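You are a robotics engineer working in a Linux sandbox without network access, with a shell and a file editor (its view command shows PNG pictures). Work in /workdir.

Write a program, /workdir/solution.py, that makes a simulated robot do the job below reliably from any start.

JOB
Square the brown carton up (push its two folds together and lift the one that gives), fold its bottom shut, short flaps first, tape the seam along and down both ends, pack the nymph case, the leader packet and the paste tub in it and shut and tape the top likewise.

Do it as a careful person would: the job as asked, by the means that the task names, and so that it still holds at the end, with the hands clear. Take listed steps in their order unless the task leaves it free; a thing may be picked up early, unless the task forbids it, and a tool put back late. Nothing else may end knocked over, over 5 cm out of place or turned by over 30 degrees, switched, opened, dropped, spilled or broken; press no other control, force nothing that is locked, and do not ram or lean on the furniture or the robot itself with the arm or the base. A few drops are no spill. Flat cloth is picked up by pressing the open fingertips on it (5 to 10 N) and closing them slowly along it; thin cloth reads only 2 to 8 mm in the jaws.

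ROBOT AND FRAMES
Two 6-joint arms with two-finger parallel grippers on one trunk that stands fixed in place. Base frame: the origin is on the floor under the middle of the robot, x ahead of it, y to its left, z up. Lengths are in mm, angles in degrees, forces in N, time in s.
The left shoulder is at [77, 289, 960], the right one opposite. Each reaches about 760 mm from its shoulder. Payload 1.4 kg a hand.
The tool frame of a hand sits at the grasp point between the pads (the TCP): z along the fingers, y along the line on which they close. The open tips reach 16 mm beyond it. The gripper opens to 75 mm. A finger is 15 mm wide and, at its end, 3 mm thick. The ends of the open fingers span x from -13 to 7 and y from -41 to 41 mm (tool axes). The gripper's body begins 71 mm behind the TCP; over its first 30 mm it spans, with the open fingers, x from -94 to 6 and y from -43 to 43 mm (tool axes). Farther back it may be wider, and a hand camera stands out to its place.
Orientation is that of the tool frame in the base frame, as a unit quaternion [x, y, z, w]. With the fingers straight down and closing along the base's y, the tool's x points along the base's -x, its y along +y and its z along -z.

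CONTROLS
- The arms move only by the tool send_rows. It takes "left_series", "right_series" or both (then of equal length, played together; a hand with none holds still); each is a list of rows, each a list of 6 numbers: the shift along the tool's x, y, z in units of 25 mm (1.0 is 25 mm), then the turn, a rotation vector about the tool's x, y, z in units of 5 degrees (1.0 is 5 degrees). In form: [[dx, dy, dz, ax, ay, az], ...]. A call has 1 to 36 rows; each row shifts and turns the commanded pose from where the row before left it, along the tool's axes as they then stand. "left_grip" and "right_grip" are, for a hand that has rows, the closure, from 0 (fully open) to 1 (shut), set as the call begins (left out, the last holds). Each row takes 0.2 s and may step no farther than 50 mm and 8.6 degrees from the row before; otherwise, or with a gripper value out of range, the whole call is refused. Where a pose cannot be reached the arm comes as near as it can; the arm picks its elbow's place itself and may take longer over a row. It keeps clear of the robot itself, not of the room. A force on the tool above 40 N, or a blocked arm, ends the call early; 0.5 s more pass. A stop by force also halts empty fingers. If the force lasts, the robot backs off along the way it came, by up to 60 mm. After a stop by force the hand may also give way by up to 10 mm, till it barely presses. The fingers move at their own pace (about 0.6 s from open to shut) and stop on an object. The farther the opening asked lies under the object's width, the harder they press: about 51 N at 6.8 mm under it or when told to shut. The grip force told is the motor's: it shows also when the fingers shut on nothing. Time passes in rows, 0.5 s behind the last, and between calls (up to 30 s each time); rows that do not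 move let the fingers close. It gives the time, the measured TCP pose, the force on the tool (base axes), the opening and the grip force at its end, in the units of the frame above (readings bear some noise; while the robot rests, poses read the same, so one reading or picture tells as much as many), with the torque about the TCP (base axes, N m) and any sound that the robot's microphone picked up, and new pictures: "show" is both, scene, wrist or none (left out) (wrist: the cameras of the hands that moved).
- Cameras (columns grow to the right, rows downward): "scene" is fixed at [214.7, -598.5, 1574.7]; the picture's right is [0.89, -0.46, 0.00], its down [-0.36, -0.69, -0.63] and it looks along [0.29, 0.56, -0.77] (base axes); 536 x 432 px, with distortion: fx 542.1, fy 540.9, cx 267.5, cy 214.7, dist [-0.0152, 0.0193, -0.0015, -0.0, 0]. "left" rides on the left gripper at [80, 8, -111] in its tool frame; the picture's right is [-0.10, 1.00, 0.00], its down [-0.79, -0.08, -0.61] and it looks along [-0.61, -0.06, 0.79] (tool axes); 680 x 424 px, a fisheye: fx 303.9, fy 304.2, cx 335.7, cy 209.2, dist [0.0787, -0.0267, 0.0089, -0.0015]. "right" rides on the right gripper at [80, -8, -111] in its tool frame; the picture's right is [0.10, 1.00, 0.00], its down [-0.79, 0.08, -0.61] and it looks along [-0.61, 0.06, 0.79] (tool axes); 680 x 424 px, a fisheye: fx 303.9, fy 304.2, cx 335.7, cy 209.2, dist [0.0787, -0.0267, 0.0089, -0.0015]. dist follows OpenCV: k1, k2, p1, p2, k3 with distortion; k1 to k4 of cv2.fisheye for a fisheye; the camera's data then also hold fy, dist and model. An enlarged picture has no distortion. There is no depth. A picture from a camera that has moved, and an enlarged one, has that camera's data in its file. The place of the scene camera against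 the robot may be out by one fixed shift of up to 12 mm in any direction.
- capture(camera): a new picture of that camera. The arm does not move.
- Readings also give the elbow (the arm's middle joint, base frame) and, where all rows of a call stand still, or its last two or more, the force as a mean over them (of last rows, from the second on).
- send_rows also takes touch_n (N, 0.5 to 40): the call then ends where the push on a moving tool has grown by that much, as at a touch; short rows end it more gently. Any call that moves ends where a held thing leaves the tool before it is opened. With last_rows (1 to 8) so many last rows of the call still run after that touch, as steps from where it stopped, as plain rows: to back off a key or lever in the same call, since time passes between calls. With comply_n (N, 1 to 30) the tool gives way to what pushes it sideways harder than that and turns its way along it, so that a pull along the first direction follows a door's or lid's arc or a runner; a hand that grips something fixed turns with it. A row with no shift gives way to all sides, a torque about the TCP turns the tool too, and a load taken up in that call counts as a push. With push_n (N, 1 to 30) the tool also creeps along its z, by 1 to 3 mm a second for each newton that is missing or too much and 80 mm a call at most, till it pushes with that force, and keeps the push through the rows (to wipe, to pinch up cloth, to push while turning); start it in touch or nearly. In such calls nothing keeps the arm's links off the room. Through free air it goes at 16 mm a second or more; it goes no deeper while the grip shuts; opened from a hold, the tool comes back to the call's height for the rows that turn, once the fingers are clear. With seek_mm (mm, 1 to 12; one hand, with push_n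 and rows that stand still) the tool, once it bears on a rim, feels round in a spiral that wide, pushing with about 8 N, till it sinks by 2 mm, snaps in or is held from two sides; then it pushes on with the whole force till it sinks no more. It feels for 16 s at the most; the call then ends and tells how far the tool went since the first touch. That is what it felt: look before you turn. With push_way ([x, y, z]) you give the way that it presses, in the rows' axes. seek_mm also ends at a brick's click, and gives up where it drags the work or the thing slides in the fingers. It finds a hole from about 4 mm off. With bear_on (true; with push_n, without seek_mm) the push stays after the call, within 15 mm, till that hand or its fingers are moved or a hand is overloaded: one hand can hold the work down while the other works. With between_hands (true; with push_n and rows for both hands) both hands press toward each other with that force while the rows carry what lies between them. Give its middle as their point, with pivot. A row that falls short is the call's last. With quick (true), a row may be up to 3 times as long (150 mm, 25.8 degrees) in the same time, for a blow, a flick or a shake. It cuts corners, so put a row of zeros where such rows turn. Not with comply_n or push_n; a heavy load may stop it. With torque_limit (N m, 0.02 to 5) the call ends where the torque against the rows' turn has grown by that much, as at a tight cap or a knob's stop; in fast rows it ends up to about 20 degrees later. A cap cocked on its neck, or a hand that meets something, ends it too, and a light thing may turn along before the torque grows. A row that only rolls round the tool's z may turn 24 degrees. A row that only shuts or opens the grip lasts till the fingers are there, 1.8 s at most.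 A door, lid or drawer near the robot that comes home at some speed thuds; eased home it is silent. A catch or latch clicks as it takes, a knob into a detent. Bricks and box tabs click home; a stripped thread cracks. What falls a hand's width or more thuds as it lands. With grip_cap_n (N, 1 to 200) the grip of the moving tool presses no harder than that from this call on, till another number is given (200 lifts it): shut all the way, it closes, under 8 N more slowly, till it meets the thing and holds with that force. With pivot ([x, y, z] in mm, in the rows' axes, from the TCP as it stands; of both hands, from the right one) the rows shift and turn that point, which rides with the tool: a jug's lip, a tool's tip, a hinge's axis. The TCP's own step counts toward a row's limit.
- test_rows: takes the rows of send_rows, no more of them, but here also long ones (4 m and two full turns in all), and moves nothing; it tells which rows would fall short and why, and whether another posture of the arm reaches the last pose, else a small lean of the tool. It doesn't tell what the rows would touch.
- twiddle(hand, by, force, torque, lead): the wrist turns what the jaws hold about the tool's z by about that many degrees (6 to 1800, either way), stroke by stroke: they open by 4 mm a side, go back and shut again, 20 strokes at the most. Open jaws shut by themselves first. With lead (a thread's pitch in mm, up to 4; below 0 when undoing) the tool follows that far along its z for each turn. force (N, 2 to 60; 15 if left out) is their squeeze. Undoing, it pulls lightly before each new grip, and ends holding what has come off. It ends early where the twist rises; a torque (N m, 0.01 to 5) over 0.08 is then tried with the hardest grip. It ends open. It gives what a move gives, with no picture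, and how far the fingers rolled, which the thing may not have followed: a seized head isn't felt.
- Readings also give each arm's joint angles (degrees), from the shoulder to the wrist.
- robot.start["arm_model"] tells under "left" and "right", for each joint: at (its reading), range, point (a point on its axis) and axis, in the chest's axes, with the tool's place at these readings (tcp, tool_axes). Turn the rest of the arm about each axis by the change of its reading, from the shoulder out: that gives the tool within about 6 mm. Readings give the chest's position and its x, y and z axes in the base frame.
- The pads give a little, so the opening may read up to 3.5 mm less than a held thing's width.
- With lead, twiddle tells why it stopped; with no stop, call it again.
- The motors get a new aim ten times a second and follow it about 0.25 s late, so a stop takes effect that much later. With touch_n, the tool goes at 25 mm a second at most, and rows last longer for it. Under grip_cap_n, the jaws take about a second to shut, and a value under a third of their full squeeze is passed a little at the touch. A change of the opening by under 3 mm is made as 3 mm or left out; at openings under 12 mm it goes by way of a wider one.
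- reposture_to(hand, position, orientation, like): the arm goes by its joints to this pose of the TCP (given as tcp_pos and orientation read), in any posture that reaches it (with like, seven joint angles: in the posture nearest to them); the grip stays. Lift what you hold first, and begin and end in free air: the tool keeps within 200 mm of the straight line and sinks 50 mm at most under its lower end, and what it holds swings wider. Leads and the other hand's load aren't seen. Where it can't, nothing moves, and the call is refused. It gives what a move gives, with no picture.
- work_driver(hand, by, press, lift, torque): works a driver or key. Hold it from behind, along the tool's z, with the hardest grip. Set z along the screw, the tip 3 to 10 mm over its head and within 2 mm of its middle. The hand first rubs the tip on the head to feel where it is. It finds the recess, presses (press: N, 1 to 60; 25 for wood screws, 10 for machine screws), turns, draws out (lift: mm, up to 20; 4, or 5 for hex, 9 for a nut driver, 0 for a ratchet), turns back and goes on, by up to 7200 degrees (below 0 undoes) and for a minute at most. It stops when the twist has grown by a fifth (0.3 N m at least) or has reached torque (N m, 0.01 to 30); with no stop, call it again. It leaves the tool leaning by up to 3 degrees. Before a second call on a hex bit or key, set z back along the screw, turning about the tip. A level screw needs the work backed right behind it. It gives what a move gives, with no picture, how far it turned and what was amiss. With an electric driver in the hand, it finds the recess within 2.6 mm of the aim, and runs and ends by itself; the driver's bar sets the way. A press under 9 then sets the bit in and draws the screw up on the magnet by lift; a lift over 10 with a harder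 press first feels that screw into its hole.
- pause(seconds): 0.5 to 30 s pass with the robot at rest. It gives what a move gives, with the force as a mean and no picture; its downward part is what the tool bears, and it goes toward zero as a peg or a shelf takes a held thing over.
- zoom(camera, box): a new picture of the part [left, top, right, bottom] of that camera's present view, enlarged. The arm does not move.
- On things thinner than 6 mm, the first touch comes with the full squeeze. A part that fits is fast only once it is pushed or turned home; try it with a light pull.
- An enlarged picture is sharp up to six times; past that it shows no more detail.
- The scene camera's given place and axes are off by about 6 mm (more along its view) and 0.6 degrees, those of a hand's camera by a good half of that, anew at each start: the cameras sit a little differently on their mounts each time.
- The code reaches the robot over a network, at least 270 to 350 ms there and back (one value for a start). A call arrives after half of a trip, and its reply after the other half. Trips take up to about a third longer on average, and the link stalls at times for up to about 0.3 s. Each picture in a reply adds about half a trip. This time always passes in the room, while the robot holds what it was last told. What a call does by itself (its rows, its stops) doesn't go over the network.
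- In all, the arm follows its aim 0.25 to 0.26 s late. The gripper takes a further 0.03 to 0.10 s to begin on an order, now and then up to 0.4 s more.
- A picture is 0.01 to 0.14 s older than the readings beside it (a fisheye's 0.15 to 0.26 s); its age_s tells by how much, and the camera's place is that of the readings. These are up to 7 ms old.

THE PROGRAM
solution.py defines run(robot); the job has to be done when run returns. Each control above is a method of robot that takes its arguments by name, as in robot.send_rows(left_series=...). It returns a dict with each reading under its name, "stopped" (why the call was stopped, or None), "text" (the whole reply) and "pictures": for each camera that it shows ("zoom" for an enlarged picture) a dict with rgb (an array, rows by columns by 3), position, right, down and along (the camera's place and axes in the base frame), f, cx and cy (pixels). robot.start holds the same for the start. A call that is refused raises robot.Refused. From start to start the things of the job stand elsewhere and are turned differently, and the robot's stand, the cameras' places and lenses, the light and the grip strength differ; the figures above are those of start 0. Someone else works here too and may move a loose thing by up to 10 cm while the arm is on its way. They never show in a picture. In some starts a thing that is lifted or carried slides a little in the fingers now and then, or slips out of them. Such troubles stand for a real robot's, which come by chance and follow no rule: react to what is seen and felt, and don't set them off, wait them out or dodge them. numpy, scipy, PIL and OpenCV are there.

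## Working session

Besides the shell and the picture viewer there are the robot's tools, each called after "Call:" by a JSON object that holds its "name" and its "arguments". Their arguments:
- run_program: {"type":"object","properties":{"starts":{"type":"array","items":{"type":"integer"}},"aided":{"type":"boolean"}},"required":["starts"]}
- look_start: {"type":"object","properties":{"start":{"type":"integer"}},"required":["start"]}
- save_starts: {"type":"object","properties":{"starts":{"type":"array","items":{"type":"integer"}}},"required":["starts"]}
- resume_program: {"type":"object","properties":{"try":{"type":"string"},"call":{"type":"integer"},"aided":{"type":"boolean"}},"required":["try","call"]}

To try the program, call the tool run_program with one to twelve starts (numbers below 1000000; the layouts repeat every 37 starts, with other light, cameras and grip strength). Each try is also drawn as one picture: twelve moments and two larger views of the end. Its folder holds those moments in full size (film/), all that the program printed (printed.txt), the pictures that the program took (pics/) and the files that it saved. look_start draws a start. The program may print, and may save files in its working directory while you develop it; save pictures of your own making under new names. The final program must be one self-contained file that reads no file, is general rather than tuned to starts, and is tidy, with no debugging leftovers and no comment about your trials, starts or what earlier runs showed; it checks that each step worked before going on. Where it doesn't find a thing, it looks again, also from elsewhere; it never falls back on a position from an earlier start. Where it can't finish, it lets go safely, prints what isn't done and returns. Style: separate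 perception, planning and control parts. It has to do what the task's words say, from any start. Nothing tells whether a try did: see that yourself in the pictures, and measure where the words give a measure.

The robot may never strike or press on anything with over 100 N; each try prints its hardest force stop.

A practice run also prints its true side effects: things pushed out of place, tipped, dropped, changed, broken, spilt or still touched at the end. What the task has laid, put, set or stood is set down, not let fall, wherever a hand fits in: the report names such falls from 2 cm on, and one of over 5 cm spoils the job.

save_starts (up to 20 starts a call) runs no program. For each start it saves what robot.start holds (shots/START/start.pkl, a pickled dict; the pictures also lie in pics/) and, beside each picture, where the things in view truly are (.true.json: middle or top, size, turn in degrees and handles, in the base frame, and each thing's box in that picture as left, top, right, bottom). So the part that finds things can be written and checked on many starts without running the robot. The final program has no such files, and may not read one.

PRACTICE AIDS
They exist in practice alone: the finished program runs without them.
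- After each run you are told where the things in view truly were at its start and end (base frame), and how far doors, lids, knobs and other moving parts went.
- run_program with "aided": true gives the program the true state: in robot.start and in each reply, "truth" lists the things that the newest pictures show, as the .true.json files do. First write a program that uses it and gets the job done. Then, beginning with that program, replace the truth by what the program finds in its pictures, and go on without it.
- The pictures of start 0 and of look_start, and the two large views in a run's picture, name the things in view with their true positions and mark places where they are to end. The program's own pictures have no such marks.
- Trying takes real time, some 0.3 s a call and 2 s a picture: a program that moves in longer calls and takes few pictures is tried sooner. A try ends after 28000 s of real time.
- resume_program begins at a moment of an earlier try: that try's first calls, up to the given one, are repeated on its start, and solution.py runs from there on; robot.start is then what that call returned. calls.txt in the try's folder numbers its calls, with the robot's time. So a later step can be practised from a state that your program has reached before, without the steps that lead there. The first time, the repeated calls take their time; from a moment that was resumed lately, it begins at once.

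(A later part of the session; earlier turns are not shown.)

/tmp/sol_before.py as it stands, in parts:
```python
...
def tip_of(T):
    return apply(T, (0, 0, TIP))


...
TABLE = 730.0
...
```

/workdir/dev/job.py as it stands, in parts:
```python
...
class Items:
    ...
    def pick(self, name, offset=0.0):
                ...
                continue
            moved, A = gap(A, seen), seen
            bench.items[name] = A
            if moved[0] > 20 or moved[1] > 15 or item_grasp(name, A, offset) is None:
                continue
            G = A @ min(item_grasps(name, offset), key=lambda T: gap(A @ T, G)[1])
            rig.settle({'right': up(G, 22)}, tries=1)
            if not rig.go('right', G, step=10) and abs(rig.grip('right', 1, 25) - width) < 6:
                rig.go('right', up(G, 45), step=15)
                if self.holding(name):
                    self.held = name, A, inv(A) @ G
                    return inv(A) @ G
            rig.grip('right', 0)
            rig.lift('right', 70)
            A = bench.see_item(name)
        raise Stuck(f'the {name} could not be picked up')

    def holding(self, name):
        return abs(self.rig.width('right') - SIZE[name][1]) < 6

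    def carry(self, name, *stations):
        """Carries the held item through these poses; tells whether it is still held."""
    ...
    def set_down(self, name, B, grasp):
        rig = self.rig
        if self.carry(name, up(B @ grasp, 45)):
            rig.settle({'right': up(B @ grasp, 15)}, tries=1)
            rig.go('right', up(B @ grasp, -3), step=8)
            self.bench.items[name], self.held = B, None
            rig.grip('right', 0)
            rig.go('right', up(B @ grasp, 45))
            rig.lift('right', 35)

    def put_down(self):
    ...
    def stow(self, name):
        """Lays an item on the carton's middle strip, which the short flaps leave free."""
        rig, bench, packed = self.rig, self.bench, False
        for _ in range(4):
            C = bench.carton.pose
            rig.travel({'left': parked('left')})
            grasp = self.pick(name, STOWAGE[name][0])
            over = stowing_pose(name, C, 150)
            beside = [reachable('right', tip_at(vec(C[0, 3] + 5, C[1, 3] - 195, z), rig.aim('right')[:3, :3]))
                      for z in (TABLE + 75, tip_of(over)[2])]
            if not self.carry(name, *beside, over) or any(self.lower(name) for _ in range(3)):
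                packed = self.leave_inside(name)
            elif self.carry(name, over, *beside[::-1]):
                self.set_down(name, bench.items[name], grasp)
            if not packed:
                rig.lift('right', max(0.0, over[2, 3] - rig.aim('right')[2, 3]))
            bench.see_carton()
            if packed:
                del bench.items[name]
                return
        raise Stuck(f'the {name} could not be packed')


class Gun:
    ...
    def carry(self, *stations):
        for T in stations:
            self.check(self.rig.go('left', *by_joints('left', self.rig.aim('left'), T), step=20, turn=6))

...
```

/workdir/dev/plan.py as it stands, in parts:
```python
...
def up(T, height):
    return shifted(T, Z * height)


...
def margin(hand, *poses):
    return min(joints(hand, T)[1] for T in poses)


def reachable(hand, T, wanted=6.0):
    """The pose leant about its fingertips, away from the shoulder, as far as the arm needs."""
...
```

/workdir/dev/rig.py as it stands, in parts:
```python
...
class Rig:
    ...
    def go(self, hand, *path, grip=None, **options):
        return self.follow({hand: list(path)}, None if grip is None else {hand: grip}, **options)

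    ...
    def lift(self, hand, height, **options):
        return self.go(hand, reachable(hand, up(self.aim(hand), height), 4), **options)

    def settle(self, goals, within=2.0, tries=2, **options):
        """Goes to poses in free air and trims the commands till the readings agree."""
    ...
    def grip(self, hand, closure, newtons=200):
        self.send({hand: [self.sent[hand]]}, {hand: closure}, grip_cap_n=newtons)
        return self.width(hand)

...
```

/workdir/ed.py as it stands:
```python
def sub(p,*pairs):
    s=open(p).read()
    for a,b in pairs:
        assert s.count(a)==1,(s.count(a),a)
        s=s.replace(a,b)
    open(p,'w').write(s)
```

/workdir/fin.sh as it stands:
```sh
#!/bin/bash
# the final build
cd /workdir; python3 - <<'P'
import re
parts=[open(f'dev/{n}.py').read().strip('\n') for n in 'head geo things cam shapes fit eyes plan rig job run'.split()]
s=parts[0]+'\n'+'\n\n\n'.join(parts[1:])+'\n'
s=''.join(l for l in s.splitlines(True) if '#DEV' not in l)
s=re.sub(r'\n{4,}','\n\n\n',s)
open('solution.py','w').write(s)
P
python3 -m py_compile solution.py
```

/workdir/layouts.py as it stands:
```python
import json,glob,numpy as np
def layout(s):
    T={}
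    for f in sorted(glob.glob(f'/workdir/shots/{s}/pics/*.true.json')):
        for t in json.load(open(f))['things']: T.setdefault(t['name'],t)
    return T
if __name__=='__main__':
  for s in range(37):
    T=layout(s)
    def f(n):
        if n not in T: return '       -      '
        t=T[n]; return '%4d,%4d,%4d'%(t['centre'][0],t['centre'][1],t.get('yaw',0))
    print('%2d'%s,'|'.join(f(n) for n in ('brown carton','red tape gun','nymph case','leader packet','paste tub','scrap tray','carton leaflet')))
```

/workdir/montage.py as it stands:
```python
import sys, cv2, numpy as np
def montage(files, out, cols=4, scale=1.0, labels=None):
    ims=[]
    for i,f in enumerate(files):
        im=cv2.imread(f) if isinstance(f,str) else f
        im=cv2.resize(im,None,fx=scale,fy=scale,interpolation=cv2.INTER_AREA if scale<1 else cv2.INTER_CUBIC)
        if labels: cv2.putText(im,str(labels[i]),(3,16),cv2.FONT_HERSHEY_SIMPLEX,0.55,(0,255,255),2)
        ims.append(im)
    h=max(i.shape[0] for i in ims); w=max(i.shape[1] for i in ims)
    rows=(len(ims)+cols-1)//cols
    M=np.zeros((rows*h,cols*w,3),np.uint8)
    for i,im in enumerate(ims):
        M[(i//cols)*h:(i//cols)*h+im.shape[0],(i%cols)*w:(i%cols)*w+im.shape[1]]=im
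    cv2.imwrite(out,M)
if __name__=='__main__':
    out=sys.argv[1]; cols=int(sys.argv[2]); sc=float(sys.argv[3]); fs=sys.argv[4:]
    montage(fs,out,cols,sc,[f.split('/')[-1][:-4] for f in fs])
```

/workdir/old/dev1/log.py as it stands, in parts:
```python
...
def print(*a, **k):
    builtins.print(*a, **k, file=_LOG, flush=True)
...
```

View /workdir/runs/105_start373/film.png

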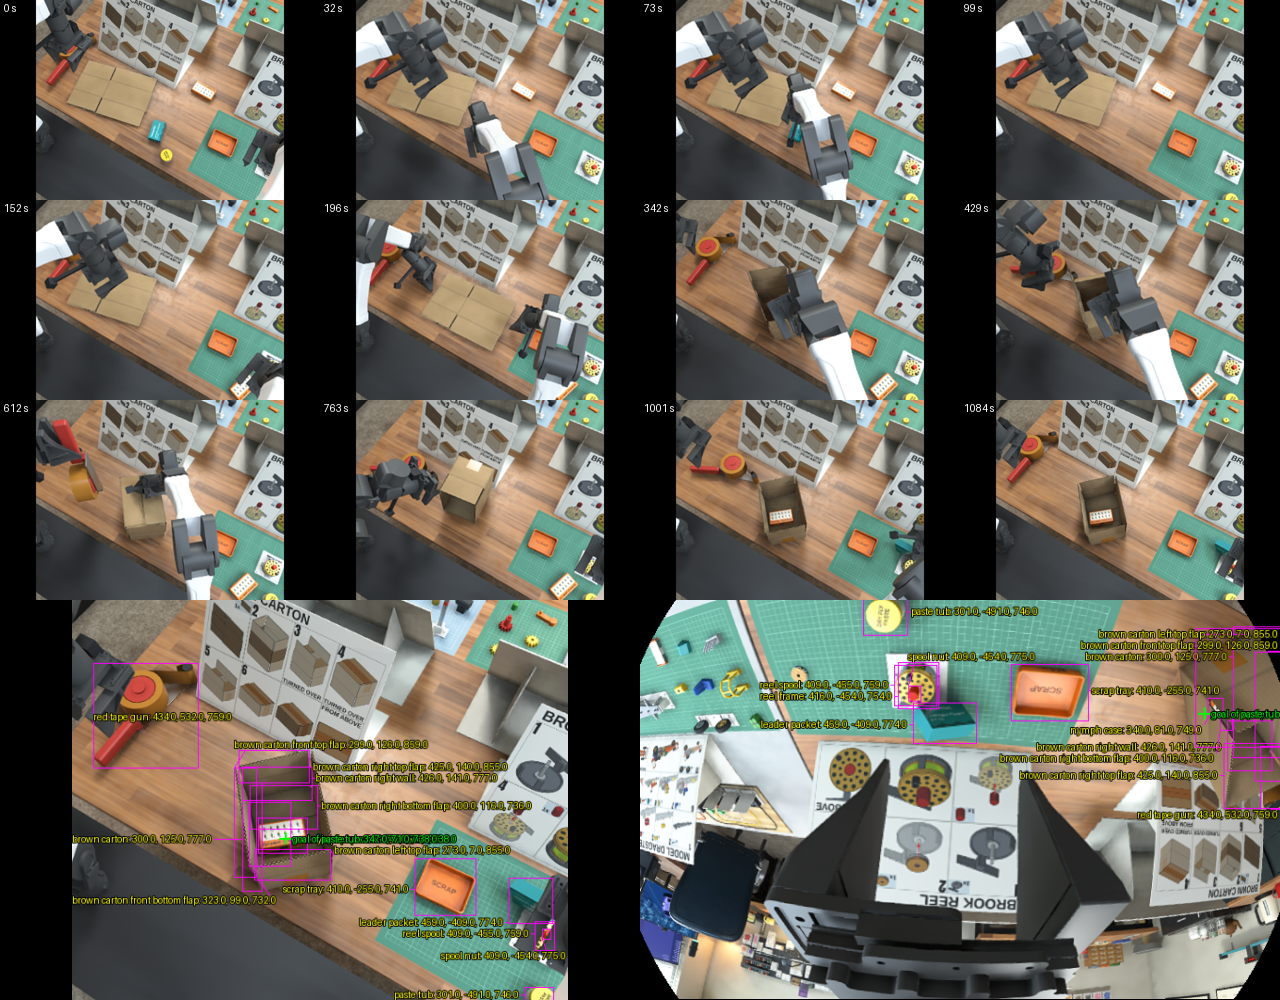

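```bash
cd /workdir; ls runs/105_start373/pics/*.png | xargs -n1 basename | tr '\n' ' '; grep -n "def free_place" -B2 -A32 dev/plan.py; grep -n "def item_grasp" -A22 dev/plan.py;  grep -n "def drag_way" -A22 dev/plan.py; grep -n "def make_room" -A8 dev/job.py
```

```text
000_left.png 000_right.png 000_scene.png 002_left.png 003_right.png 006_left.png 007_right.png 010_left.png 011_right.png 014_right.png 019_right.png 024_right.png 041_right.png 044_right.png 049_right.png 066_right.png 069_right.png 079_right.png 082_right.png 086_right.png 101_right.png 103_left.png 104_right.png 119_left.png 121_right.png 152_left.png 153_right.png 169_left.png 170_right.png 172_left.png 175_left.png 179_left.png 189_left.png 199_left.png 200_right.png 211_left.png 212_right.png 222_left.png 223_right.png 238_left.png 239_right.png 249_left.png 250_right.png 260_left.png 261_right.png 263_left.png 269_left.png 270_right.png 274_left.png 284_right.png 286_right.png 298_right.png 302_right.png 305_right.png 308_right.png 310_right.png 312_right.png 314_right.png 316_right.png 318_right.png 322_right.png 324_right.png 346_left.png 347_right.png 349_left.png 359_left.png 360_right.png 374_left.png 375_right.png 385_left.png 386_right.png 389_right.png 393_right.png 402_right.png 406_right.png 417_right.png 425_left.png 426_right.png 429_right.png 434_right.png 445_left.png 446_right.png 449_right.png 453_right.png 456_right.png 460_right.png 463_right.png 467_right.png 470_right.png 473_right.png 476_right.png 480_right.png 483_right.png 487_right.png 490_right.png 494_right.png 497_right.png 500_right.png 503_right.png 511_left.png 516_left.png 526_left.png 332-
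333-
334:def free_place(name, A, grasp, room):
335-    """The best place to set a held item down, filling up from the far right, and the room round it."""
336-    best = -np.inf, A, 0.0
337-    for radius in range(250, 460, 20):
338-        for azimuth in range(-39, 24, 3):
339-            p = shoulder('right') + rot(Z, azimuth) @ X * radius
340-            for turn in (0, -45, 45):
341-                B = placed(p[0], p[1], A[2, 3], azimuth + turn + heading(A[:3, 0]) - heading((A @ grasp)[:3, 0]) + 180)
342-                free = min(room(footprint(B, SIZE[name])), 30)
343-                score = free - 0.08 * azimuth - 0.02 * abs(turn) - 0.01 * abs(radius - 360)
344-                if score > best[0] and margin('right', B @ grasp, up(B @ grasp, 80)) > 10:
345-                    best = score, B, free
346-    return best[1:]
347-
348-
349-def stowing_pose(name, C, z):
350-    """The right hand over an item's place in the carton, with its fingertips at height z."""
351-    _, y, camera, _ = STOWAGE[name]
352-    y *= np.interp(z, (30, 150), (1, 0.6))
353-    return reachable('right', C @ tip_at(vec(0, y, z), leaning(0, 0, 90 * camera)), 12)
354-
355-
356-def footprint(T, size):
357-    """Points that cover a thing's outline on the table."""
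358-    grid = [np.linspace(-s / 2, s / 2, int(s / 20) + 2) for s in size[:2]]
359-    return apply(T, [(x, y, 0) for x in grid[0] for y in grid[1]])[:, :2]
360-
361-
362-def distance(a, b):
363-    return float(np.sqrt(((a[:, None] - b[None]) ** 2).sum(2).min()))
364-
296:def item_grasps(name, offset):
297-    """Upright grasps across an item, in its frame."""
298-    tip = vec(-offset, 0, SIZE[name][2] / 2 - GRIP_DEPTH)
299-    return [pose(R=rot(Z, a)) @ tip_at(tip, DOWN) for a in range(0, 360, 15 if name == TUB else 180)]
300-
301-
302:def item_grasp(name, A, offset):
303-    """The grasp that suits the right arm best, or None if the item is out of its reach."""
304-    def ease(T):
305-        return min(margin('right', T, up(T, 60)), 25) - 0.02 * abs(joints('right', T)[0][5])
306-
307-    best = max((A @ T for T in item_grasps(name, offset)), key=ease)
308-    return best if margin('right', best, up(best, 60)) > 3 else None
309-
310-
311-def drag_pose(name, A, way, lift=0.0):
312-    """The right fingertips on top of an item, behind its middle so that it does not tip as it is drawn this way."""
313-    tip = pos(A) - 6 * unit(way) + Z * (SIZE[name][2] / 2 + lift)
314-    return reachable('right', tip_at(tip, rot(Z, heading(tip - shoulder('right'))) @ leaning(30, 0)), 4)
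315-
316-
317-def drag_way(name, A, room):
318-    """The shift that brings a far item within the arm's grasp along the roomiest way."""
319-    outline, inward = footprint(A, SIZE[name]), heading(shoulder('right') - pos(A))
320-    options = []
321-    for turn in range(-75, 76, 15):
322-        crowding = 0.0
323-        for length in range(40, 300, 20):
324-            v = rot(Z, inward + turn) @ X * length
317:def drag_way(name, A, room):
318-    """The shift that brings a far item within the arm's grasp along the roomiest way."""
319-    outline, inward = footprint(A, SIZE[name]), heading(shoulder('right') - pos(A))
320-    options = []
321-    for turn in range(-75, 76, 15):
322-        crowding = 0.0
323-        for length in range(40, 300, 20):
324-            v = rot(Z, inward + turn) @ X * length
325-            crowding += 0.2 * max(0.0, 15 - room(outline + v[:2])) ** 2
326-            radius = np.linalg.norm((pos(A) + v - shoulder('right'))[:2])
327-            far = radius > GRASP_REACH
328-            options.append((-crowding - 0.2 * length - 0.3 * abs(turn) - far * (100 + radius / 2), tuple(v)))
329-            if not far:
330-                break
331-    return vec(*max(options)[1])
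332-
333-
334-def free_place(name, A, grasp, room):
335-    """The best place to set a held item down, filling up from the far right, and the room round it."""
336-    best = -np.inf, A, 0.0
337-    for radius in range(250, 460, 20):
338-        for azimuth in range(-39, 24, 3):
339-            p = shoulder('right') + rot(Z, azimuth) @ X * radius
528:    def make_room(self):
529-        self.bench.survey()
530-        F, goal = self.bench.flat, self.flat_place()
531-        swept = [footprint(blend(F, goal, t), FLAT_SIZE) for t in np.linspace(0.3, 1, 8)]
532-        fingers = footprint(goal @ pose((0, -FOLD - 25, 0)), (90, 60))
533-        self.items.clear(np.vstack(swept + [fingers, footprint(self.place(TABLE), (310, 240))]))
534-
535-    def fetch_flat(self):
536-        """Slides the flat carton to where both hands reach its folds, with its bottom flaps near."""
```

```bash
cd /workdir && P=runs/105_start373/pics; python3 montage.py view/a.png 4 0.56 $(for n in 066 101 389 393 402 406 429 434 449 453 456 460 463 467 487 503; do echo $P/${n}_right.png; done); sed -n '395,420p' runs/105_start373/calls.txt | tr '\n' ';'; grep -n "def by_joints" -A22 dev/plan.py; grep -n "STOWAGE =" -B3 -A3 dev/plan.py
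```

```text
395 913.2 s send_rows;396 917.5 s send_rows;397 918.6 s reposture_to;398 919.0 s capture;399 919.5 s capture;400 924.1 s send_rows;401 928.3 s send_rows;402 928.6 s capture;403 933.5 s send_rows;404 934.5 s send_rows;405 935.7 s send_rows;406 936.0 s capture;407 938.2 s send_rows;408 942.3 s send_rows;409 942.7 s capture;410 947.3 s send_rows;411 948.5 s send_rows;412 948.9 s capture;413 951.1 s send_rows;414 955.2 s send_rows;415 955.6 s capture;416 960.2 s send_rows;417 961.2 s send_rows;418 962.3 s send_rows;419 962.6 s capture;420 964.9 s send_rows;32:def by_joints(hand, A, B):
33-    """A path on which the joints turn evenly and the tool does not dip below both ends."""
34-    a, b = joints(hand, A)[0], joints(hand, B)[0]
35-    path = [forward(hand, a + t * (b - a))[0] for t in np.linspace(0, 1, 9)[1:-1]]
36-    low = min(A[2, 3], B[2, 3])
37-    return [up(T, max(0.0, low - T[2, 3])) for T in path] + [B]
38-
39-
40-def dragging(hand, path, force):
41-    """Commands that press the fingertips down along a path and overcome the friction of what they drag."""
42-    ways = [np.zeros(3)] + [unit(tip_of(B) - tip_of(A) + 1e-6) for A, B in zip(path, path[1:])]
43-    return [pressing(hand, T, force * (0.55 * way - Z)) for T, way in zip(path, ways)]
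44-
45-
46-def watching(hand, target, bearing, slant, distance):
47-    """The pose that shows the target above the fingers, seen along this bearing and slant."""
48-    sight = rot(Z, bearing) @ vec(sin(slant), 0, -cos(slant))
49-    R = rot(Z, bearing) @ leaning(slant - 22, 0)
50-    poses = [reachable(hand, pose(target - d * sight - R @ vec(80, 8 * SIDE[hand], -111), R), 4)
51-             for d in np.arange(distance, 220, -25)]
52-    return next((T for T in poses if margin(hand, T) > 3), poses[0])
53-
54-
288-# the contents
289-
290-# name: (grasp point off the middle, y of the fingers in the carton, side of the camera, z of the foot)
291:STOWAGE = {CASE: (34, 42, 1, -44), PACKET: (16, -43, -1, -17), TUB: (0, 43, 1, -17)}
292-GRIP_DEPTH = 16.0
293-GRASP_REACH = 470.0
294-
```

View /workdir/view/a.png

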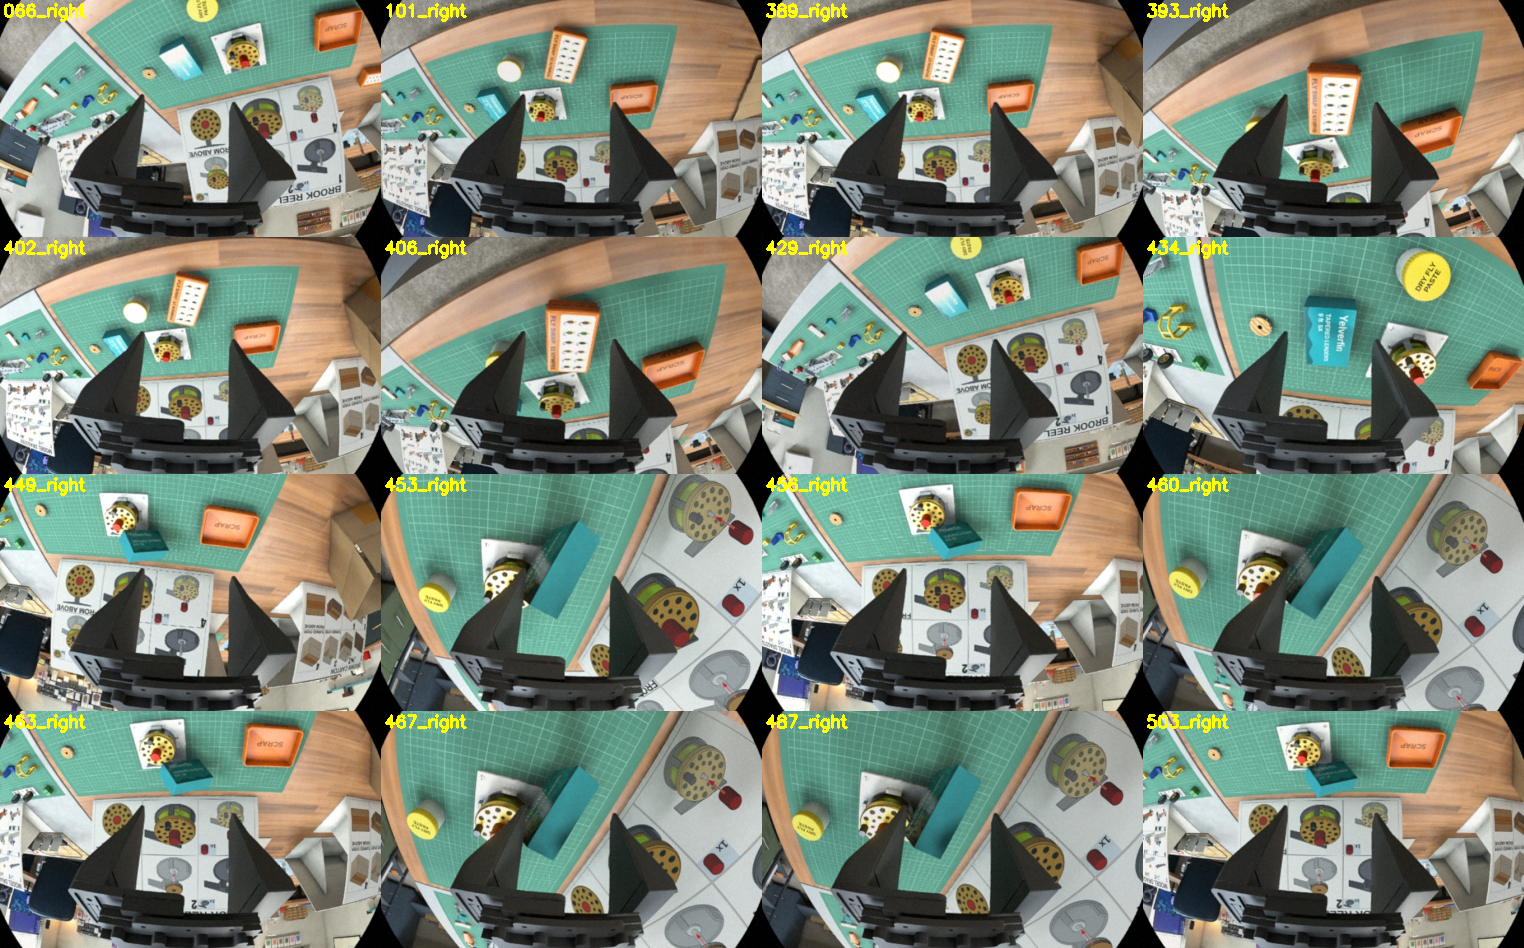

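```bash
cd /workdir && python3 - <<'E'
from layouts import layout
names={}
for s in range(37):
    for n,t in layout(s).items(): names.setdefault(n,t)
for n,t in names.items():
    if 'carton ' not in n: print(n,{k:v for k,v in t.items() if k not in('box','name')})
E
sed -n '376,400p' runs/105_start373/calls.txt | tr '\n' ';'; echo; grep -n "def go" -A62 dev/rig.py; grep -n "def travel" -A40 dev/rig.py; grep -n "def lift" -A10 dev/rig.py; sed -n 1,31p dev/plan.py
```

```text
nymph case {'centre': [622.0, -329.0, 743.0], 'size': [96.0, 56.0, 26.0], 'yaw': -147.0, 'tilt': 0, 'foot_top_z': [730.0, 756.0]}
leader packet {'centre': [481.0, -345.0, 744.0], 'size': [80.0, 52.0, 28.0], 'yaw': 33.0, 'tilt': 0, 'foot_top_z': [730.0, 758.0]}
paste tub {'centre': [418.0, -247.0, 746.0], 'size': [45.0, 45.0, 32.0], 'yaw': 153.0, 'tilt': 0, 'foot_top_z': [730.0, 762.0]}
red tape gun {'centre': [554.0, 315.0, 759.0], 'size': [307.0, 125.0, 58.0], 'yaw': 0.0, 'tilt': 0, 'foot_top_z': [730.0, 788.0], 'handles': [[460.0, 298.0, 759.0]]}
scrap tray {'centre': [560.0, -455.0, 741.0], 'size': [100.0, 80.0, 22.0], 'yaw': -87.0, 'tilt': 0, 'foot_top_z': [730.0, 752.0]}
brown carton {'centre': [502.0, 208.0, 732.0], 'size': [200.0, 91.0, 4.0], 'yaw': -94.0, 'tilt': 0, 'foot_top_z': [730.0, 733.0]}
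spool nut {'centre': [510.0, -555.0, 775.0], 'size': [16.0, 16.0, 18.0], 'yaw': -90.0, 'tilt': 0, 'foot_top_z': [766.0, 784.0]}
reel spool {'centre': [510.0, -555.0, 759.0], 'size': [59.0, 59.0, 37.0], 'yaw': -130.0, 'tilt': 0, 'foot_top_z': [741.0, 778.0]}
reel frame {'centre': [516.0, -555.0, 754.0], 'size': [60.0, 72.0, 38.0], 'yaw': -90.0, 'tilt': 0, 'foot_top_z': [735.0, 773.0]}
376 877.5 s send_rows;377 881.7 s send_rows;378 882.9 s reposture_to;379 883.3 s capture;380 883.9 s capture;381 888.5 s send_rows;382 892.7 s send_rows;383 893.0 s capture;384 896.0 s send_rows;385 897.0 s send_rows;386 898.1 s send_rows;387 898.5 s capture;388 900.3 s send_rows;389 901.4 s send_rows;390 902.9 s send_rows;391 905.1 s send_rows;392 906.6 s send_rows;393 910.5 s send_rows;394 911.8 s send_rows;395 913.2 s send_rows;396 917.5 s send_rows;397 918.6 s reposture_to;398 919.0 s capture;399 919.5 s capture;400 924.1 s send_rows;
159:    def go(self, hand, *path, grip=None, **options):
160-        return self.follow({hand: list(path)}, None if grip is None else {hand: grip}, **options)
161-
162-    def nudge(self, hand, v, **options):
163-        return self.go(hand, shifted(self.aim(hand), v), **options)
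164-
165-    def lift(self, hand, height, **options):
166-        return self.go(hand, reachable(hand, up(self.aim(hand), height), 4), **options)
167-
168-    def settle(self, goals, within=2.0, tries=2, **options):
169-        """Goes to poses in free air and trims the commands till the readings agree."""
170-        if any(np.hypot(*gap(self.aim(h), T)) > 0.5 for h, T in goals.items()):
171-            if self.move(goals, **options):
172-                return False
173-        for _ in range(tries):
174-            off = {h: T for h, T in goals.items()
175-                   if np.hypot(*gap(self.pose(h), T)) > within and np.linalg.norm(self.last[h + '_force']) < 10}
176-            if not off:
177-                break
178-            for h in off:
179-                here, sent = self.reading(h), self.sent[h]
180-                lead = pose(np.clip(pos(sent) - pos(here), -30, 30), sent[:3, :3] @ here[:3, :3].T)
181-                self.trim[h] = blend(self.trim[h], lead, 0.9)
182-            self.move(off)
183-        return True
184-
185-    def drag(self, paths, force, corrections=0):
186-        """Draws a thing along under the fingertips; each correction makes up what the readings fall short."""
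187-        self.follow({h: dragging(h, path, force) for h, path in paths.items()}, step=10)
188-        for _ in range(corrections):
189-            short = {h: (tip_of(path[-1]) - tip_of(self.pose(h))) * (1, 1, 0) for h, path in paths.items()}
190-            if max(map(np.linalg.norm, short.values())) > 6:
191-                self.move({h: shifted(self.aim(h), short[h]) for h in paths}, step=8)
192-        ends = {h: path[-1] for h, path in paths.items()}
193-        if not corrections:
194-            ends = {h: shifted(T, (pos(self.pose(h)) - pos(T)) * (1, 1, 0)) for h, T in ends.items()}
195-        self.follow({h: [up(T, 8), up(T, 90)] for h, T in ends.items()}, step=20)
196-
197-    def touch(self, hand, v, newtons=3.0):
198-        """Moves by v at most, till the hand meets something."""
199-        return bool(self.nudge(hand, v, step=10, touch_n=newtons))
200-
201-    def grip(self, hand, closure, newtons=200):
202-        self.send({hand: [self.sent[hand]]}, {hand: closure}, grip_cap_n=newtons)
203-        return self.width(hand)
204-
205-    def pinching(self, hand):
206-        """Tells whether there is one layer of board between the shut fingers."""
207-        return 1.0 < self.width(hand) < 2 * BOARD
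208-
147:    def travel(self, goals, grips=None, **options):
148-        """Moves through free air by the joints, so that none of them runs into its limit."""
149-        goals = {h: reachable(h, T, 4) for h, T in goals.items()}
150-        if not self.follow({h: by_joints(h, self.aim(h), T) for h, T in goals.items()}, grips, **options):
151-            return
152-        for hand, T in goals.items():
153-            if gap(self.aim(hand), T)[0] > 25:
154-                self.lift(hand, 50)
155-                self.go(hand, *by_joints(hand, self.aim(hand), T), **options)
156-                if gap(self.aim(hand), T)[0] > 25:
157-                    raise Stuck(f'the way of the {hand} hand is blocked')
158-
159-    def go(self, hand, *path, grip=None, **options):
160-        return self.follow({hand: list(path)}, None if grip is None else {hand: grip}, **options)
161-
162-    def nudge(self, hand, v, **options):
163-        return self.go(hand, shifted(self.aim(hand), v), **options)
164-
165-    def lift(self, hand, height, **options):
166-        return self.go(hand, reachable(hand, up(self.aim(hand), height), 4), **options)
167-
168-    def settle(self, goals, within=2.0, tries=2, **options):
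169-        """Goes to poses in free air and trims the commands till the readings agree."""
170-        if any(np.hypot(*gap(self.aim(h), T)) > 0.5 for h, T in goals.items()):
171-            if self.move(goals, **options):
172-                return False
173-        for _ in range(tries):
174-            off = {h: T for h, T in goals.items()
175-                   if np.hypot(*gap(self.pose(h), T)) > within and np.linalg.norm(self.last[h + '_force']) < 10}
176-            if not off:
177-                break
178-            for h in off:
179-                here, sent = self.reading(h), self.sent[h]
180-                lead = pose(np.clip(pos(sent) - pos(here), -30, 30), sent[:3, :3] @ here[:3, :3].T)
181-                self.trim[h] = blend(self.trim[h], lead, 0.9)
182-            self.move(off)
183-        return True
184-
185-    def drag(self, paths, force, corrections=0):
186-        """Draws a thing along under the fingertips; each correction makes up what the readings fall short."""
187-        self.follow({h: dragging(h, path, force) for h, path in paths.items()}, step=10)
165:    def lift(self, hand, height, **options):
166-        return self.go(hand, reachable(hand, up(self.aim(hand), height), 4), **options)
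167-
168-    def settle(self, goals, within=2.0, tries=2, **options):
169-        """Goes to poses in free air and trims the commands till the readings agree."""
170-        if any(np.hypot(*gap(self.aim(h), T)) > 0.5 for h, T in goals.items()):
171-            if self.move(goals, **options):
172-                return False
173-        for _ in range(tries):
174-            off = {h: T for h, T in goals.items()
175-                   if np.hypot(*gap(self.pose(h), T)) > within and np.linalg.norm(self.last[h + '_force']) < 10}
# ---------------------------------------------------------------- planning: poses of the hands

def up(T, height):
    return shifted(T, Z * height)


def backed(T, distance):
    return T @ pose((0, 0, -distance))


def leaning(toward_x, toward_y, camera=180.0):
    """Fingers that point down and lean toward x and y; the camera rides at this heading."""
    return from_rotvec(vec(toward_y, -toward_x, 0)) @ rot(Z, camera - 180) @ DOWN


def margin(hand, *poses):
    return min(joints(hand, T)[1] for T in poses)


def reachable(hand, T, wanted=6.0):
    """The pose leant about its fingertips, away from the shoulder, as far as the arm needs."""
    axis = np.cross(tip_of(T) - shoulder(hand), Z)
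    best = T
    for lean in range(3, 40, 3):
        if margin(hand, best) >= wanted:
            break
        leant = tip_at(tip_of(T), rot(axis, lean) @ T[:3, :3])
        best = max(best, leant, key=lambda P: margin(hand, P))
    return best
```

```bash
cd /workdir && ls runs/100_start43; for r in 100_start43 100_start221; do echo == $r; grep -n -i "left the\|slip\|drop\|leaves\|no longer" runs/$r/log.txt | cut -c1-220 | head; done; grep -l -i "left the\|slipped" runs/*/log.txt | tr '\n' ' '; grep -n "def follow" -A42 dev/rig.py
```

```text
calls.txt
film
film.png
log.txt
pics
printed.txt
rec.pkl
solution.py
== 100_start43
45:#85 carry r 532,-123,795 d2,0,-4 r0,0,-1 F2,1,0 w8 m22 !STOP stopped in row 1 (right hand): the held thing left the tool; the commanded pose is now the measured one  
67:#123 set_down r 382,-442,769 d4,-1,-3 r0,-1,0 F0,0,2 w40 m49 !STOP stopped in row 1 (right hand): the held thing left the tool; the commanded pose is now the measured one  
== 100_start221
388:#889 pick r 395,-344,796 d3,0,-3 r0,-1,0 F2,0,-1 w37 m45 !STOP stopped in row 3 (right hand): the held thing left the tool; the commanded pose is now the measured one  
402:#910 carry r 452,-208,817 d2,-2,-2 r0,0,0 F0,0,1 w33 m34 !STOP stopped in row 7 (right hand): the held thing left the tool; the commanded pose is now the measured one  
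runs/015_start20/log.txt runs/076_start18/log.txt runs/077_start0/log.txt runs/077_start3/log.txt runs/078_start0/log.txt runs/079_start3/log.txt runs/086_start55/log.txt runs/087_start11/log.txt runs/094_start12/log.txt runs/094_start4/log.txt runs/095_start24/log.txt runs/100_start221/log.txt runs/100_start43/log.txt runs/101_start221/log.txt 126:    def follow(self, paths, grips=None, step=35.0, turn=8.0, **options):
127-        """Moves the hands together through their lists of poses."""
128-        paths = {h: [self.trimmed(h, T) for T in path] for h, path in paths.items()}
129-        rows = {h: [] for h in paths}
130-        before = {h: self.sent[h] for h in paths}
131-        for k in range(max(map(len, paths.values()))):
132-            goal = {h: path[min(k, len(path) - 1)] for h, path in paths.items()}
133-            gaps = [gap(before[h], goal[h]) for h in paths]
134-            n = max(1, math.ceil(max(max(d / step, a / turn) for d, a in gaps)))
135-            for h in paths:
136-                rows[h] += [blend(before[h], goal[h], (i + 1) / n) for i in range(n)]
137-            before = goal
138-        for i in range(0, len(next(iter(rows.values()))), 36):
139-            stopped = self.send({h: r[i:i + 36] for h, r in rows.items()}, grips, **options)
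140-            if stopped:
141-                return stopped
142-        return None
143-
144-    def move(self, goals, grips=None, **options):
145-        return self.follow({h: [T] for h, T in goals.items()}, grips, **options)
146-
147-    def travel(self, goals, grips=None, **options):
148-        """Moves through free air by the joints, so that none of them runs into its limit."""
149-        goals = {h: reachable(h, T, 4) for h, T in goals.items()}
150-        if not self.follow({h: by_joints(h, self.aim(h), T) for h, T in goals.items()}, grips, **options):
151-            return
152-        for hand, T in goals.items():
153-            if gap(self.aim(hand), T)[0] > 25:
154-                self.lift(hand, 50)
155-                self.go(hand, *by_joints(hand, self.aim(hand), T), **options)
156-                if gap(self.aim(hand), T)[0] > 25:
157-                    raise Stuck(f'the way of the {hand} hand is blocked')
158-
159-    def go(self, hand, *path, grip=None, **options):
160-        return self.follow({hand: list(path)}, None if grip is None else {hand: grip}, **options)
161-
162-    def nudge(self, hand, v, **options):
163-        return self.go(hand, shifted(self.aim(hand), v), **options)
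164-
165-    def lift(self, hand, height, **options):
166-        return self.go(hand, reachable(hand, up(self.aim(hand), height), 4), **options)
167-
168-    def settle(self, goals, within=2.0, tries=2, **options):
```

```bash
cd /workdir && sed -n 36,72p runs/100_start43/log.txt | cut -c1-170; echo; sed -n 384,408p runs/100_start221/log.txt | cut -c1-170; for r in 076_start18 077_start0 077_start3 078_start0 079_start3 086_start55 087_start11 094_start12 094_start4 095_start24; do echo $r; grep -h "left the" runs/$r/log.txt | cut -c1-100; done
```

```text
  > find v10 nymph  532,-117,743 yaw-76 err -5,3 1 [1024 0.97 0.89]
#74 pick r 535,-118,809 d2,-1,-7 r0,0,-1 F4,1,-1 w75 m19   
#75 pick r 533,-118,800 d0,0,-1 r0,0,-1 F0,-1,1 w75 m22   
  > find v11 nymph  533,-117,743 yaw-76 err -4,3 1 [975 0.97 0.88]
#77 pick r 533,-118,777 d0,-1,-1 r0,0,-1 F-1,-1,2 w75 m25   
#79 pick r 534,-117,756 d1,0,0 r0,-1,-1 F-1,-1,2 w75 m25   
#81 pick r 537,-117,754 d4,-1,-2 r0,-1,-1 F-4,-1,-1 w56 m25   
#82 pick r 535,-118,793 d3,-1,-8 r0,0,-1 F0,1,-1 w56 m21   
aside nymph case 533,-117,743 yaw-76 380,-442,743 yaw-24 30
#85 carry r 532,-123,795 d2,0,-4 r0,0,-1 F2,1,0 w8 m22 !STOP stopped in row 1 (right hand): the held thing left the tool; the commanded pose is now the measured one  
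#86 carry r 536,-122,830 d5,1,-8 r0,-1,-1 F1,0,-1 w1 m14   
#90 watch r 416,-183,928 d-2,-2,-5 r0,1,-2 F2,1,1 w75 m41   
#91 watch r 420,-181,931 d1,-1,-1 r0,0,-1 F-1,0,-1 w75 m40   
  > find v12 nymph  538,-118,743 yaw98 err 2,1 -0 [363 0.84 0.70]
#96 watch r 424,-179,934 d2,-1,0 r0,0,-1 F-1,-1,0 w75 m41   
  > find v13 nymph  539,-119,743 yaw98 err 3,0 -0 [363 0.84 0.71]
#101 pick r 540,-117,818 d1,2,2 r1,-1,2 F-4,-2,-1 w75 m18   
#102 pick r 536,-118,804 d-3,1,3 r0,1,1 F0,0,0 w75 m20   
#103 pick r 538,-119,800 d0,0,-1 r0,0,0 F-4,-1,0 w75 m20   
  > find v14 nymph  532,-118,743 yaw-82 err -4,1 0 [998 0.97 0.87]
#106 pick r 534,-118,811 d2,0,-5 r0,0,0 F4,1,0 w75 m20   
#108 pick r 533,-119,801 d1,-1,0 r0,0,0 F0,0,1 w75 m20   
  > find v15 nymph  532,-116,743 yaw-81 err -4,3 1 [995 0.97 0.88]
#110 pick r 531,-118,779 d-1,-2,1 r0,0,0 F0,-1,1 w75 m20   
#111 pick r 532,-117,775 d0,0,-3 r0,0,0 F1,0,1 w75 m20   
#112 pick r 534,-115,756 d2,1,0 r0,0,0 F0,0,1 w75 m20   
#114 pick r 536,-116,755 d4,0,-1 r0,-1,0 F-2,-1,3 w56 m20   
#116 pick r 536,-114,792 d4,2,-9 r0,-1,0 F0,0,-3 w56 m20   
aside nymph case 532,-116,743 yaw-81 380,-442,743 yaw-24 30
#121 carry r 380,-440,795 d0,2,-6 r0,0,-2 F2,-2,-2 w56 m44   
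#122 set_down r 379,-440,770 d-1,2,-1 r0,0,-1 F-1,0,1 w56 m49   
#123 set_down r 382,-442,769 d4,-1,-3 r0,-1,0 F0,0,2 w40 m49 !STOP stopped in row 1 (right hand): the held thing left the tool; the commanded pose is now the measured one
#125 set_down r 377,-443,765 d-3,-1,12 r0,1,0 F2,-2,30 w0 m52   
#128 set_down r 379,-445,769 d-1,-2,16 r0,1,0 F0,1,3 w75 m52   
#129 set_down r 385,-446,794 d6,-3,-7 r-1,-1,0 F0,0,0 w75 m44   
#131 set_down r 386,-446,830 d6,-4,-6 r0,-1,0 F0,0,-1 w75 m37   
#133 watch r 310,-420,929 d5,-4,-4 r0,-1,-1 F2,-1,-1 w75 m33   

  > find v79 nymph  426,-348,743 yaw-6 err -4,-1 1 [761 0.97 0.86]
#883 pick r 392,-345,777 d-1,0,-1 r0,0,0 F0,1,0 w75 m50   
#885 pick r 393,-344,756 d1,0,0 r0,0,0 F0,-1,1 w75 m53   
#887 pick r 395,-345,755 d2,-1,-1 r0,0,0 F-1,0,2 w56 m53   
#889 pick r 395,-344,796 d3,0,-3 r0,-1,0 F2,0,-1 w37 m45 !STOP stopped in row 3 (right hand): the held thing left the tool; the commanded pose is now the measured one  
#890 pick r 395,-344,796 d3,0,-4 r0,-1,0 F-1,-1,0 w74 m45   
#891 pick r 400,-346,861 d7,-2,-9 r-1,-2,0 F0,1,-1 w74 m32   
#894 watch r 343,-344,929 d1,0,-4 r-1,0,-1 F3,0,0 w74 m33   
#895 watch r 340,-343,928 d-1,-1,0 r0,0,0 F3,0,0 w74 m33   
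  > find v80 nymph  431,-354,743 yaw-9 err -4,-4 0 [395 0.95 0.79]
#898 pick r 394,-346,819 d-3,3,3 r1,0,1 F-2,1,0 w74 m41   
#900 pick r 396,-347,804 d-2,2,3 r0,1,0 F-1,1,1 w74 m44   
#901 pick r 397,-349,801 d0,0,0 r0,0,0 F0,0,1 w74 m44   
  > find v81 nymph  432,-353,743 yaw-9 err -3,-3 0 [753 0.97 0.84]
#902 pick r 397,-348,777 d-2,-1,-1 r0,0,0 F0,-1,0 w74 m49   
#904 pick r 399,-349,755 d0,-1,-1 r0,0,0 F0,1,1 w74 m52   
#906 pick r 398,-349,754 d0,-2,-2 r0,0,0 F-2,1,1 w56 m52   
#908 pick r 402,-350,795 d4,-2,-6 r0,-1,0 F0,-1,-2 w56 m44   
#910 carry r 452,-208,817 d2,-2,-2 r0,0,0 F0,0,1 w33 m34 !STOP stopped in row 7 (right hand): the held thing left the tool; the commanded pose is now the measured one  
#912 carry r 453,-206,853 d3,-1,-6 r0,-1,0 F0,0,-1 w3 m26   
stowed nymph case -106,-208,59 False
#913 stow r 457,-206,939 d7,0,-5 r0,-2,0 F-1,0,-1 w0 m8   
#917 watch l 362,166,1005 d0,-1,1 r0,0,1 F-2,0,-1 w75 m26 r 362,-116,1000 d0,-4,-4 r-1,0,-2 F3,2,2 w75 m28   
#918 watch r 361,-120,996 d-1,-2,-1 r-1,0,-1 F4,1,2 w75 m29   
  > fit_carton v82 446,26,778 yaw29 sh-3 S-1,1 L-2,0 err 4,-4 -0 f0,-1,0,-1,2 [1082 0.99 0.92]
076_start18
#477 tape l 428,389,992 d-5,2,-5 r0,0,2 F0,1,-1 w0 m38 !STOP stopped in row 9 (left hand): the held 
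077_start0
#32 set_aside r 424,-250,805 d0,1,-2 r0,0,0 F-2,1,0 w0 m40 !STOP stopped in row 1 (right hand): the 
077_start3
#834 stow r 336,-118,938 d1,3,-9 r1,-1,0 F-1,-1,-1 w21 m19 !STOP stopped in row 16 (right hand): the
078_start0
#66 carry r 449,-422,797 d1,0,-3 r0,-1,-1 F0,0,0 w12 m36 !STOP stopped in row 16 (right hand): the h
079_start3
#32 pick r 258,-83,803 d3,3,-3 r1,-1,-1 F0,-1,-1 w26 m50 !STOP stopped in row 3 (right hand): the he
086_start55
#1131 carry l 444,418,849 d-13,11,2 r1,0,3 F-1,-1,-1 w0 m33 !STOP stopped in row 6 (left hand): the 
087_start11
#48 set_down r 384,-497,773 d3,1,-1 r0,-1,0 F0,-1,-1 w11 m45 !STOP stopped in row 1 (right hand): th
094_start12
#907 carry r 377,-162,913 d1,-2,-3 r-1,0,0 F3,2,0 w20 m23 !STOP stopped in row 7 (right hand): the h
094_start4
#867 carry r 318,-183,813 d4,1,-2 r0,-1,-1 F-2,0,0 w22 m49 !STOP stopped in row 4 (right hand): the 
095_start24
#1241 carry l 450,437,948 d-9,4,-8 r0,1,1 F-2,-1,-1 w0 m26 !STOP stopped in row 30 (left hand): the 
```

```bash
cd /workdir && export OMP_NUM_THREADS=1 && python3 - <<'E'
from ed import sub
sub('dev/plan.py',("GRASP_REACH = 470.0\n","GRASP_REACH = 470.0\nCARRYING_HEIGHT = 80.0\n"),
 ("margin('right', B @ grasp, up(B @ grasp, 80)) > 10","margin('right', B @ grasp, up(B @ grasp, CARRYING_HEIGHT)) > 10"),
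 ("def drag_pose(name, A, way, lift=0.0):",'''def carried(G):
    """The pose above a grasp in which the item clears whatever else stands on the table."""
    return reachable('right', up(G, CARRYING_HEIGHT), 4)


def drag_pose(name, A, way, lift=0.0):'''))
sub('dev/job.py',("""                rig.go('right', up(G, 45), step=15)
                if self.holding(name):
""","""                rig.go('right', up(G, 45), carried(G), step=15)
                if self.holding(name):
"""),
("""        rig = self.rig
        if self.carry(name, up(B @ grasp, 45)):
            rig.settle({'right': up(B @ grasp, 15)}, tries=1)
            rig.go('right', up(B @ grasp, -3), step=8)
            self.bench.items[name], self.held = B, None
            rig.grip('right', 0)
            rig.go('right', up(B @ grasp, 45))
            rig.lift('right', 35)
""","""        rig, G = self.rig, B @ grasp
        if self.carry(name, carried(G)):
            rig.settle({'right': up(G, 15)}, tries=1, step=20)
            if self.holding(name):
                rig.go('right', up(G, -3), step=8)
            self.bench.items[name], self.held = B, None
            rig.grip('right', 0)
            rig.go('right', up(G, 45), carried(G))
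"""),
("for z in (TABLE + 75, tip_of(over)[2])]","for z in (TABLE + 15 + CARRYING_HEIGHT, tip_of(over)[2])]"))
E
grep -n "def set_down" -A14 dev/job.py; grep -n "def stow" -A24 dev/job.py; grep -n "def send" -A40 dev/rig.py; sed -n 293,362p dev/job.py
```

```text
186:    def set_down(self, name, B, grasp):
187-        rig, G = self.rig, B @ grasp
188-        if self.carry(name, carried(G)):
189-            rig.settle({'right': up(G, 15)}, tries=1, step=20)
190-            if self.holding(name):
191-                rig.go('right', up(G, -3), step=8)
192-            self.bench.items[name], self.held = B, None
193-            rig.grip('right', 0)
194-            rig.go('right', up(G, 45), carried(G))
195-
196-    def put_down(self):
197-        if self.held:
198-            self.set_down(*self.held)
199-
200-    def set_aside(self, name, zone):
267:    def stow(self, name):
268-        """Lays an item on the carton's middle strip, which the short flaps leave free."""
269-        rig, bench, packed = self.rig, self.bench, False
270-        for _ in range(4):
271-            C = bench.carton.pose
272-            rig.travel({'left': parked('left')})
273-            grasp = self.pick(name, STOWAGE[name][0])
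274-            over = stowing_pose(name, C, 150)
275-            beside = [reachable('right', tip_at(vec(C[0, 3] + 5, C[1, 3] - 195, z), rig.aim('right')[:3, :3]))
276-                      for z in (TABLE + 15 + CARRYING_HEIGHT, tip_of(over)[2])]
277-            if not self.carry(name, *beside, over) or any(self.lower(name) for _ in range(3)):
278-                packed = self.leave_inside(name)
279-            elif self.carry(name, over, *beside[::-1]):
280-                self.set_down(name, bench.items[name], grasp)
281-            if not packed:
282-                rig.lift('right', max(0.0, over[2, 3] - rig.aim('right')[2, 3]))
283-            bench.see_carton()
284-            if packed:
285-                del bench.items[name]
286-                return
287-        raise Stuck(f'the {name} could not be packed')
288-
289-
290-class Gun:
291-    """Handles the tape gun with the left hand."""
86:    def send(self, paths, grips=None, **options):
87-        """Plays one row for each commanded pose; returns why it stopped, if it did."""
88-        args = {h + '_grip': float(g) for h, g in (grips or {}).items()}
89-        for hand, path in paths.items():
90-            steps = [inv(A) @ B for A, B in zip([self.sent[hand]] + path, path)]
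91-            args[hand + '_series'] = [np.r_[pos(S) / 25, rotvec(S) / 5].tolist() for S in steps]
92-        lag = {h: pos(self.pose(h)) - pos(self.sent[h]) for h in paths}
93-        self.note(self.robot.send_rows(**args, **options))
94-        stopped, short = self.last['stopped'], shortfalls(self.last)
95-        for hand, path in paths.items():
96-            path = [self.sent[hand]] + path
97-            if 'is now the measured one' in (stopped or ''):
98-                self.sent[hand] = self.reading(hand)
99-            elif stopped:
100-                fine = [blend(A, B, t) for A, B in zip(path, path[1:]) for t in np.linspace(0, 1, 11)]
101-                here = shifted(self.pose(hand), -lag[hand])
102-                self.sent[hand] = min(fine, key=lambda T: np.hypot(*gap(T, here)))
103-            elif short:
104-                row, missing = short.get(hand, (max(short.values())[0], 0))
105-                self.sent[hand] = blend(path[row], path[row - 1], min(1, missing / np.hypot(*gap(*path[row - 1:row + 1])).clip(0.1)))
106-            else:
107-                self.sent[hand] = path[-1]
108-        self.unsure.update(paths if stopped or short else ())
109-        trace(self, paths)  #DEV
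110-        arrived = all(np.hypot(*gap(self.sent[h], path[-1])) < 9 for h, path in paths.items())
111-        return stopped or (None if arrived else 'out of reach')
112-
113-    def anchor(self, hand):
114-        """After a stop the command is only estimated; a move to an absolute pose in free air makes it known again."""
115-        if hand not in self.unsure:
116-            return
117-        T = self.aim(hand)
118-        with contextlib.suppress(self.robot.Refused):
119-            self.note(self.robot.reposture_to(hand=hand, position=pos(T).tolist(), like=list(self.last[hand + '_joint angles']),
120-                                              orientation=Rotation.from_matrix(T[:3, :3]).as_quat().tolist()))
121-            self.sent[hand] = self.reading(hand) if self.last['stopped'] else T
122-            self.trim[hand] = np.eye(4)
123-            self.unsure.remove(hand)
124-            trace(self, [hand])  #DEV
125-
126-    def follow(self, paths, grips=None, step=35.0, turn=8.0, **options):
    def __init__(self, rig, bench):
        self.rig, self.bench = rig, bench
        self.home = self.ready = self.frame = None
        self.in_hand = self.blind = False
        self.free_trim, self.tilt = np.eye(4), 0.0
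        self.bias, self.slip, self.laid = np.zeros(4), np.zeros(3), np.zeros(3, bool)

    def take(self, grasp):
        """Grips the gun where it was last seen; tells whether that worked."""
        rig, bench, U = self.rig, self.bench, self.bench.gun
        rig.travel({'left': up(U @ grasp, 90)}, {'left': 0})
        rig.settle({'left': up(U @ grasp, 60)}, tries=1)
        seen = find([rig.view('left')], GUN, U)
        if seen is not None and gap(seen @ grasp, U @ grasp)[0] < 30:
            bench.gun = U = seen
            rig.settle({'left': up(U @ grasp, 40)}, tries=1)
            self.free_trim = rig.trim['left']
            self.in_hand = not rig.go('left', U @ grasp, step=15) and 17 < rig.grip('left', 1) < 27
        if not self.in_hand:
            rig.grip('left', 0)
            rig.lift('left', 90)
        return self.in_hand

    def check(self, stopped):
        """Raises if the last move was stopped or has lost the gun."""
        if self.rig.width('left') < 15:
            self.in_hand = False
            self.rig.trim['left'] = self.free_trim
            raise Dropped('the tape gun slipped out of the fingers')
        if stopped:
            raise Stuck('the tape gun was stopped')

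    def release(self, U, grasp):
        rig = self.rig
        rig.trim['left'] = self.free_trim
        rig.go('left', up(U @ grasp, -2), step=10)
        rig.grip('left', 0.2)
        self.in_hand, self.bench.gun = False, U
        rig.go('left', up(U @ grasp, 50), reachable('left', up(U @ grasp, 110)))

    def bearing(self, U, grasp):
        return loaded('left', U @ grasp, [(GUN_WEIGHT * Z, apply(U, (-130, 48, 0)))])

    def lay(self, goal):
        """Moves the lying gun to another place on the table."""
        rig, bench = self.rig, self.bench
        for _ in range(8):
            off = gap(bench.see_gun() @ pose(GUN_MIDDLE), goal @ pose(GUN_MIDDLE))
            if off[0] < 22 and off[1] < 10:
                return
            grasp, way = gun_move(bench.ground.back, bench.gun, goal)
            if grasp is None:
                raise Stuck('the tape gun lies out of reach')
            if self.take(grasp):
                way = gun_way(bench.ground.back, bench.gun, up(way[-1], -12))
                rig.go('left', *[self.bearing(U, grasp) for U in way], step=20, turn=5)
                self.release(up(rig.aim('left') @ inv(grasp), -12) if rig.last['stopped'] else up(way[-1], -12), grasp)
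        raise Stuck('the tape gun could not be laid in place')

    def lay_ready(self):
        if self.home is None:
            self.home = self.bench.see_gun()
            self.ready = gun_ready(self.bench.ground.edge, self.bench.ground.back, self.home)
        self.lay(self.ready)

    def carry(self, *stations):
        for T in stations:
            self.check(self.rig.go('left', *by_joints('left', self.rig.aim('left'), T), step=20, turn=6))

    def roller(self, C):
```

```bash
cd /workdir && ./fin.sh && cp solution.py old/final_v4.py && awk 'length>135' solution.py | wc -l
```

```text
0
```

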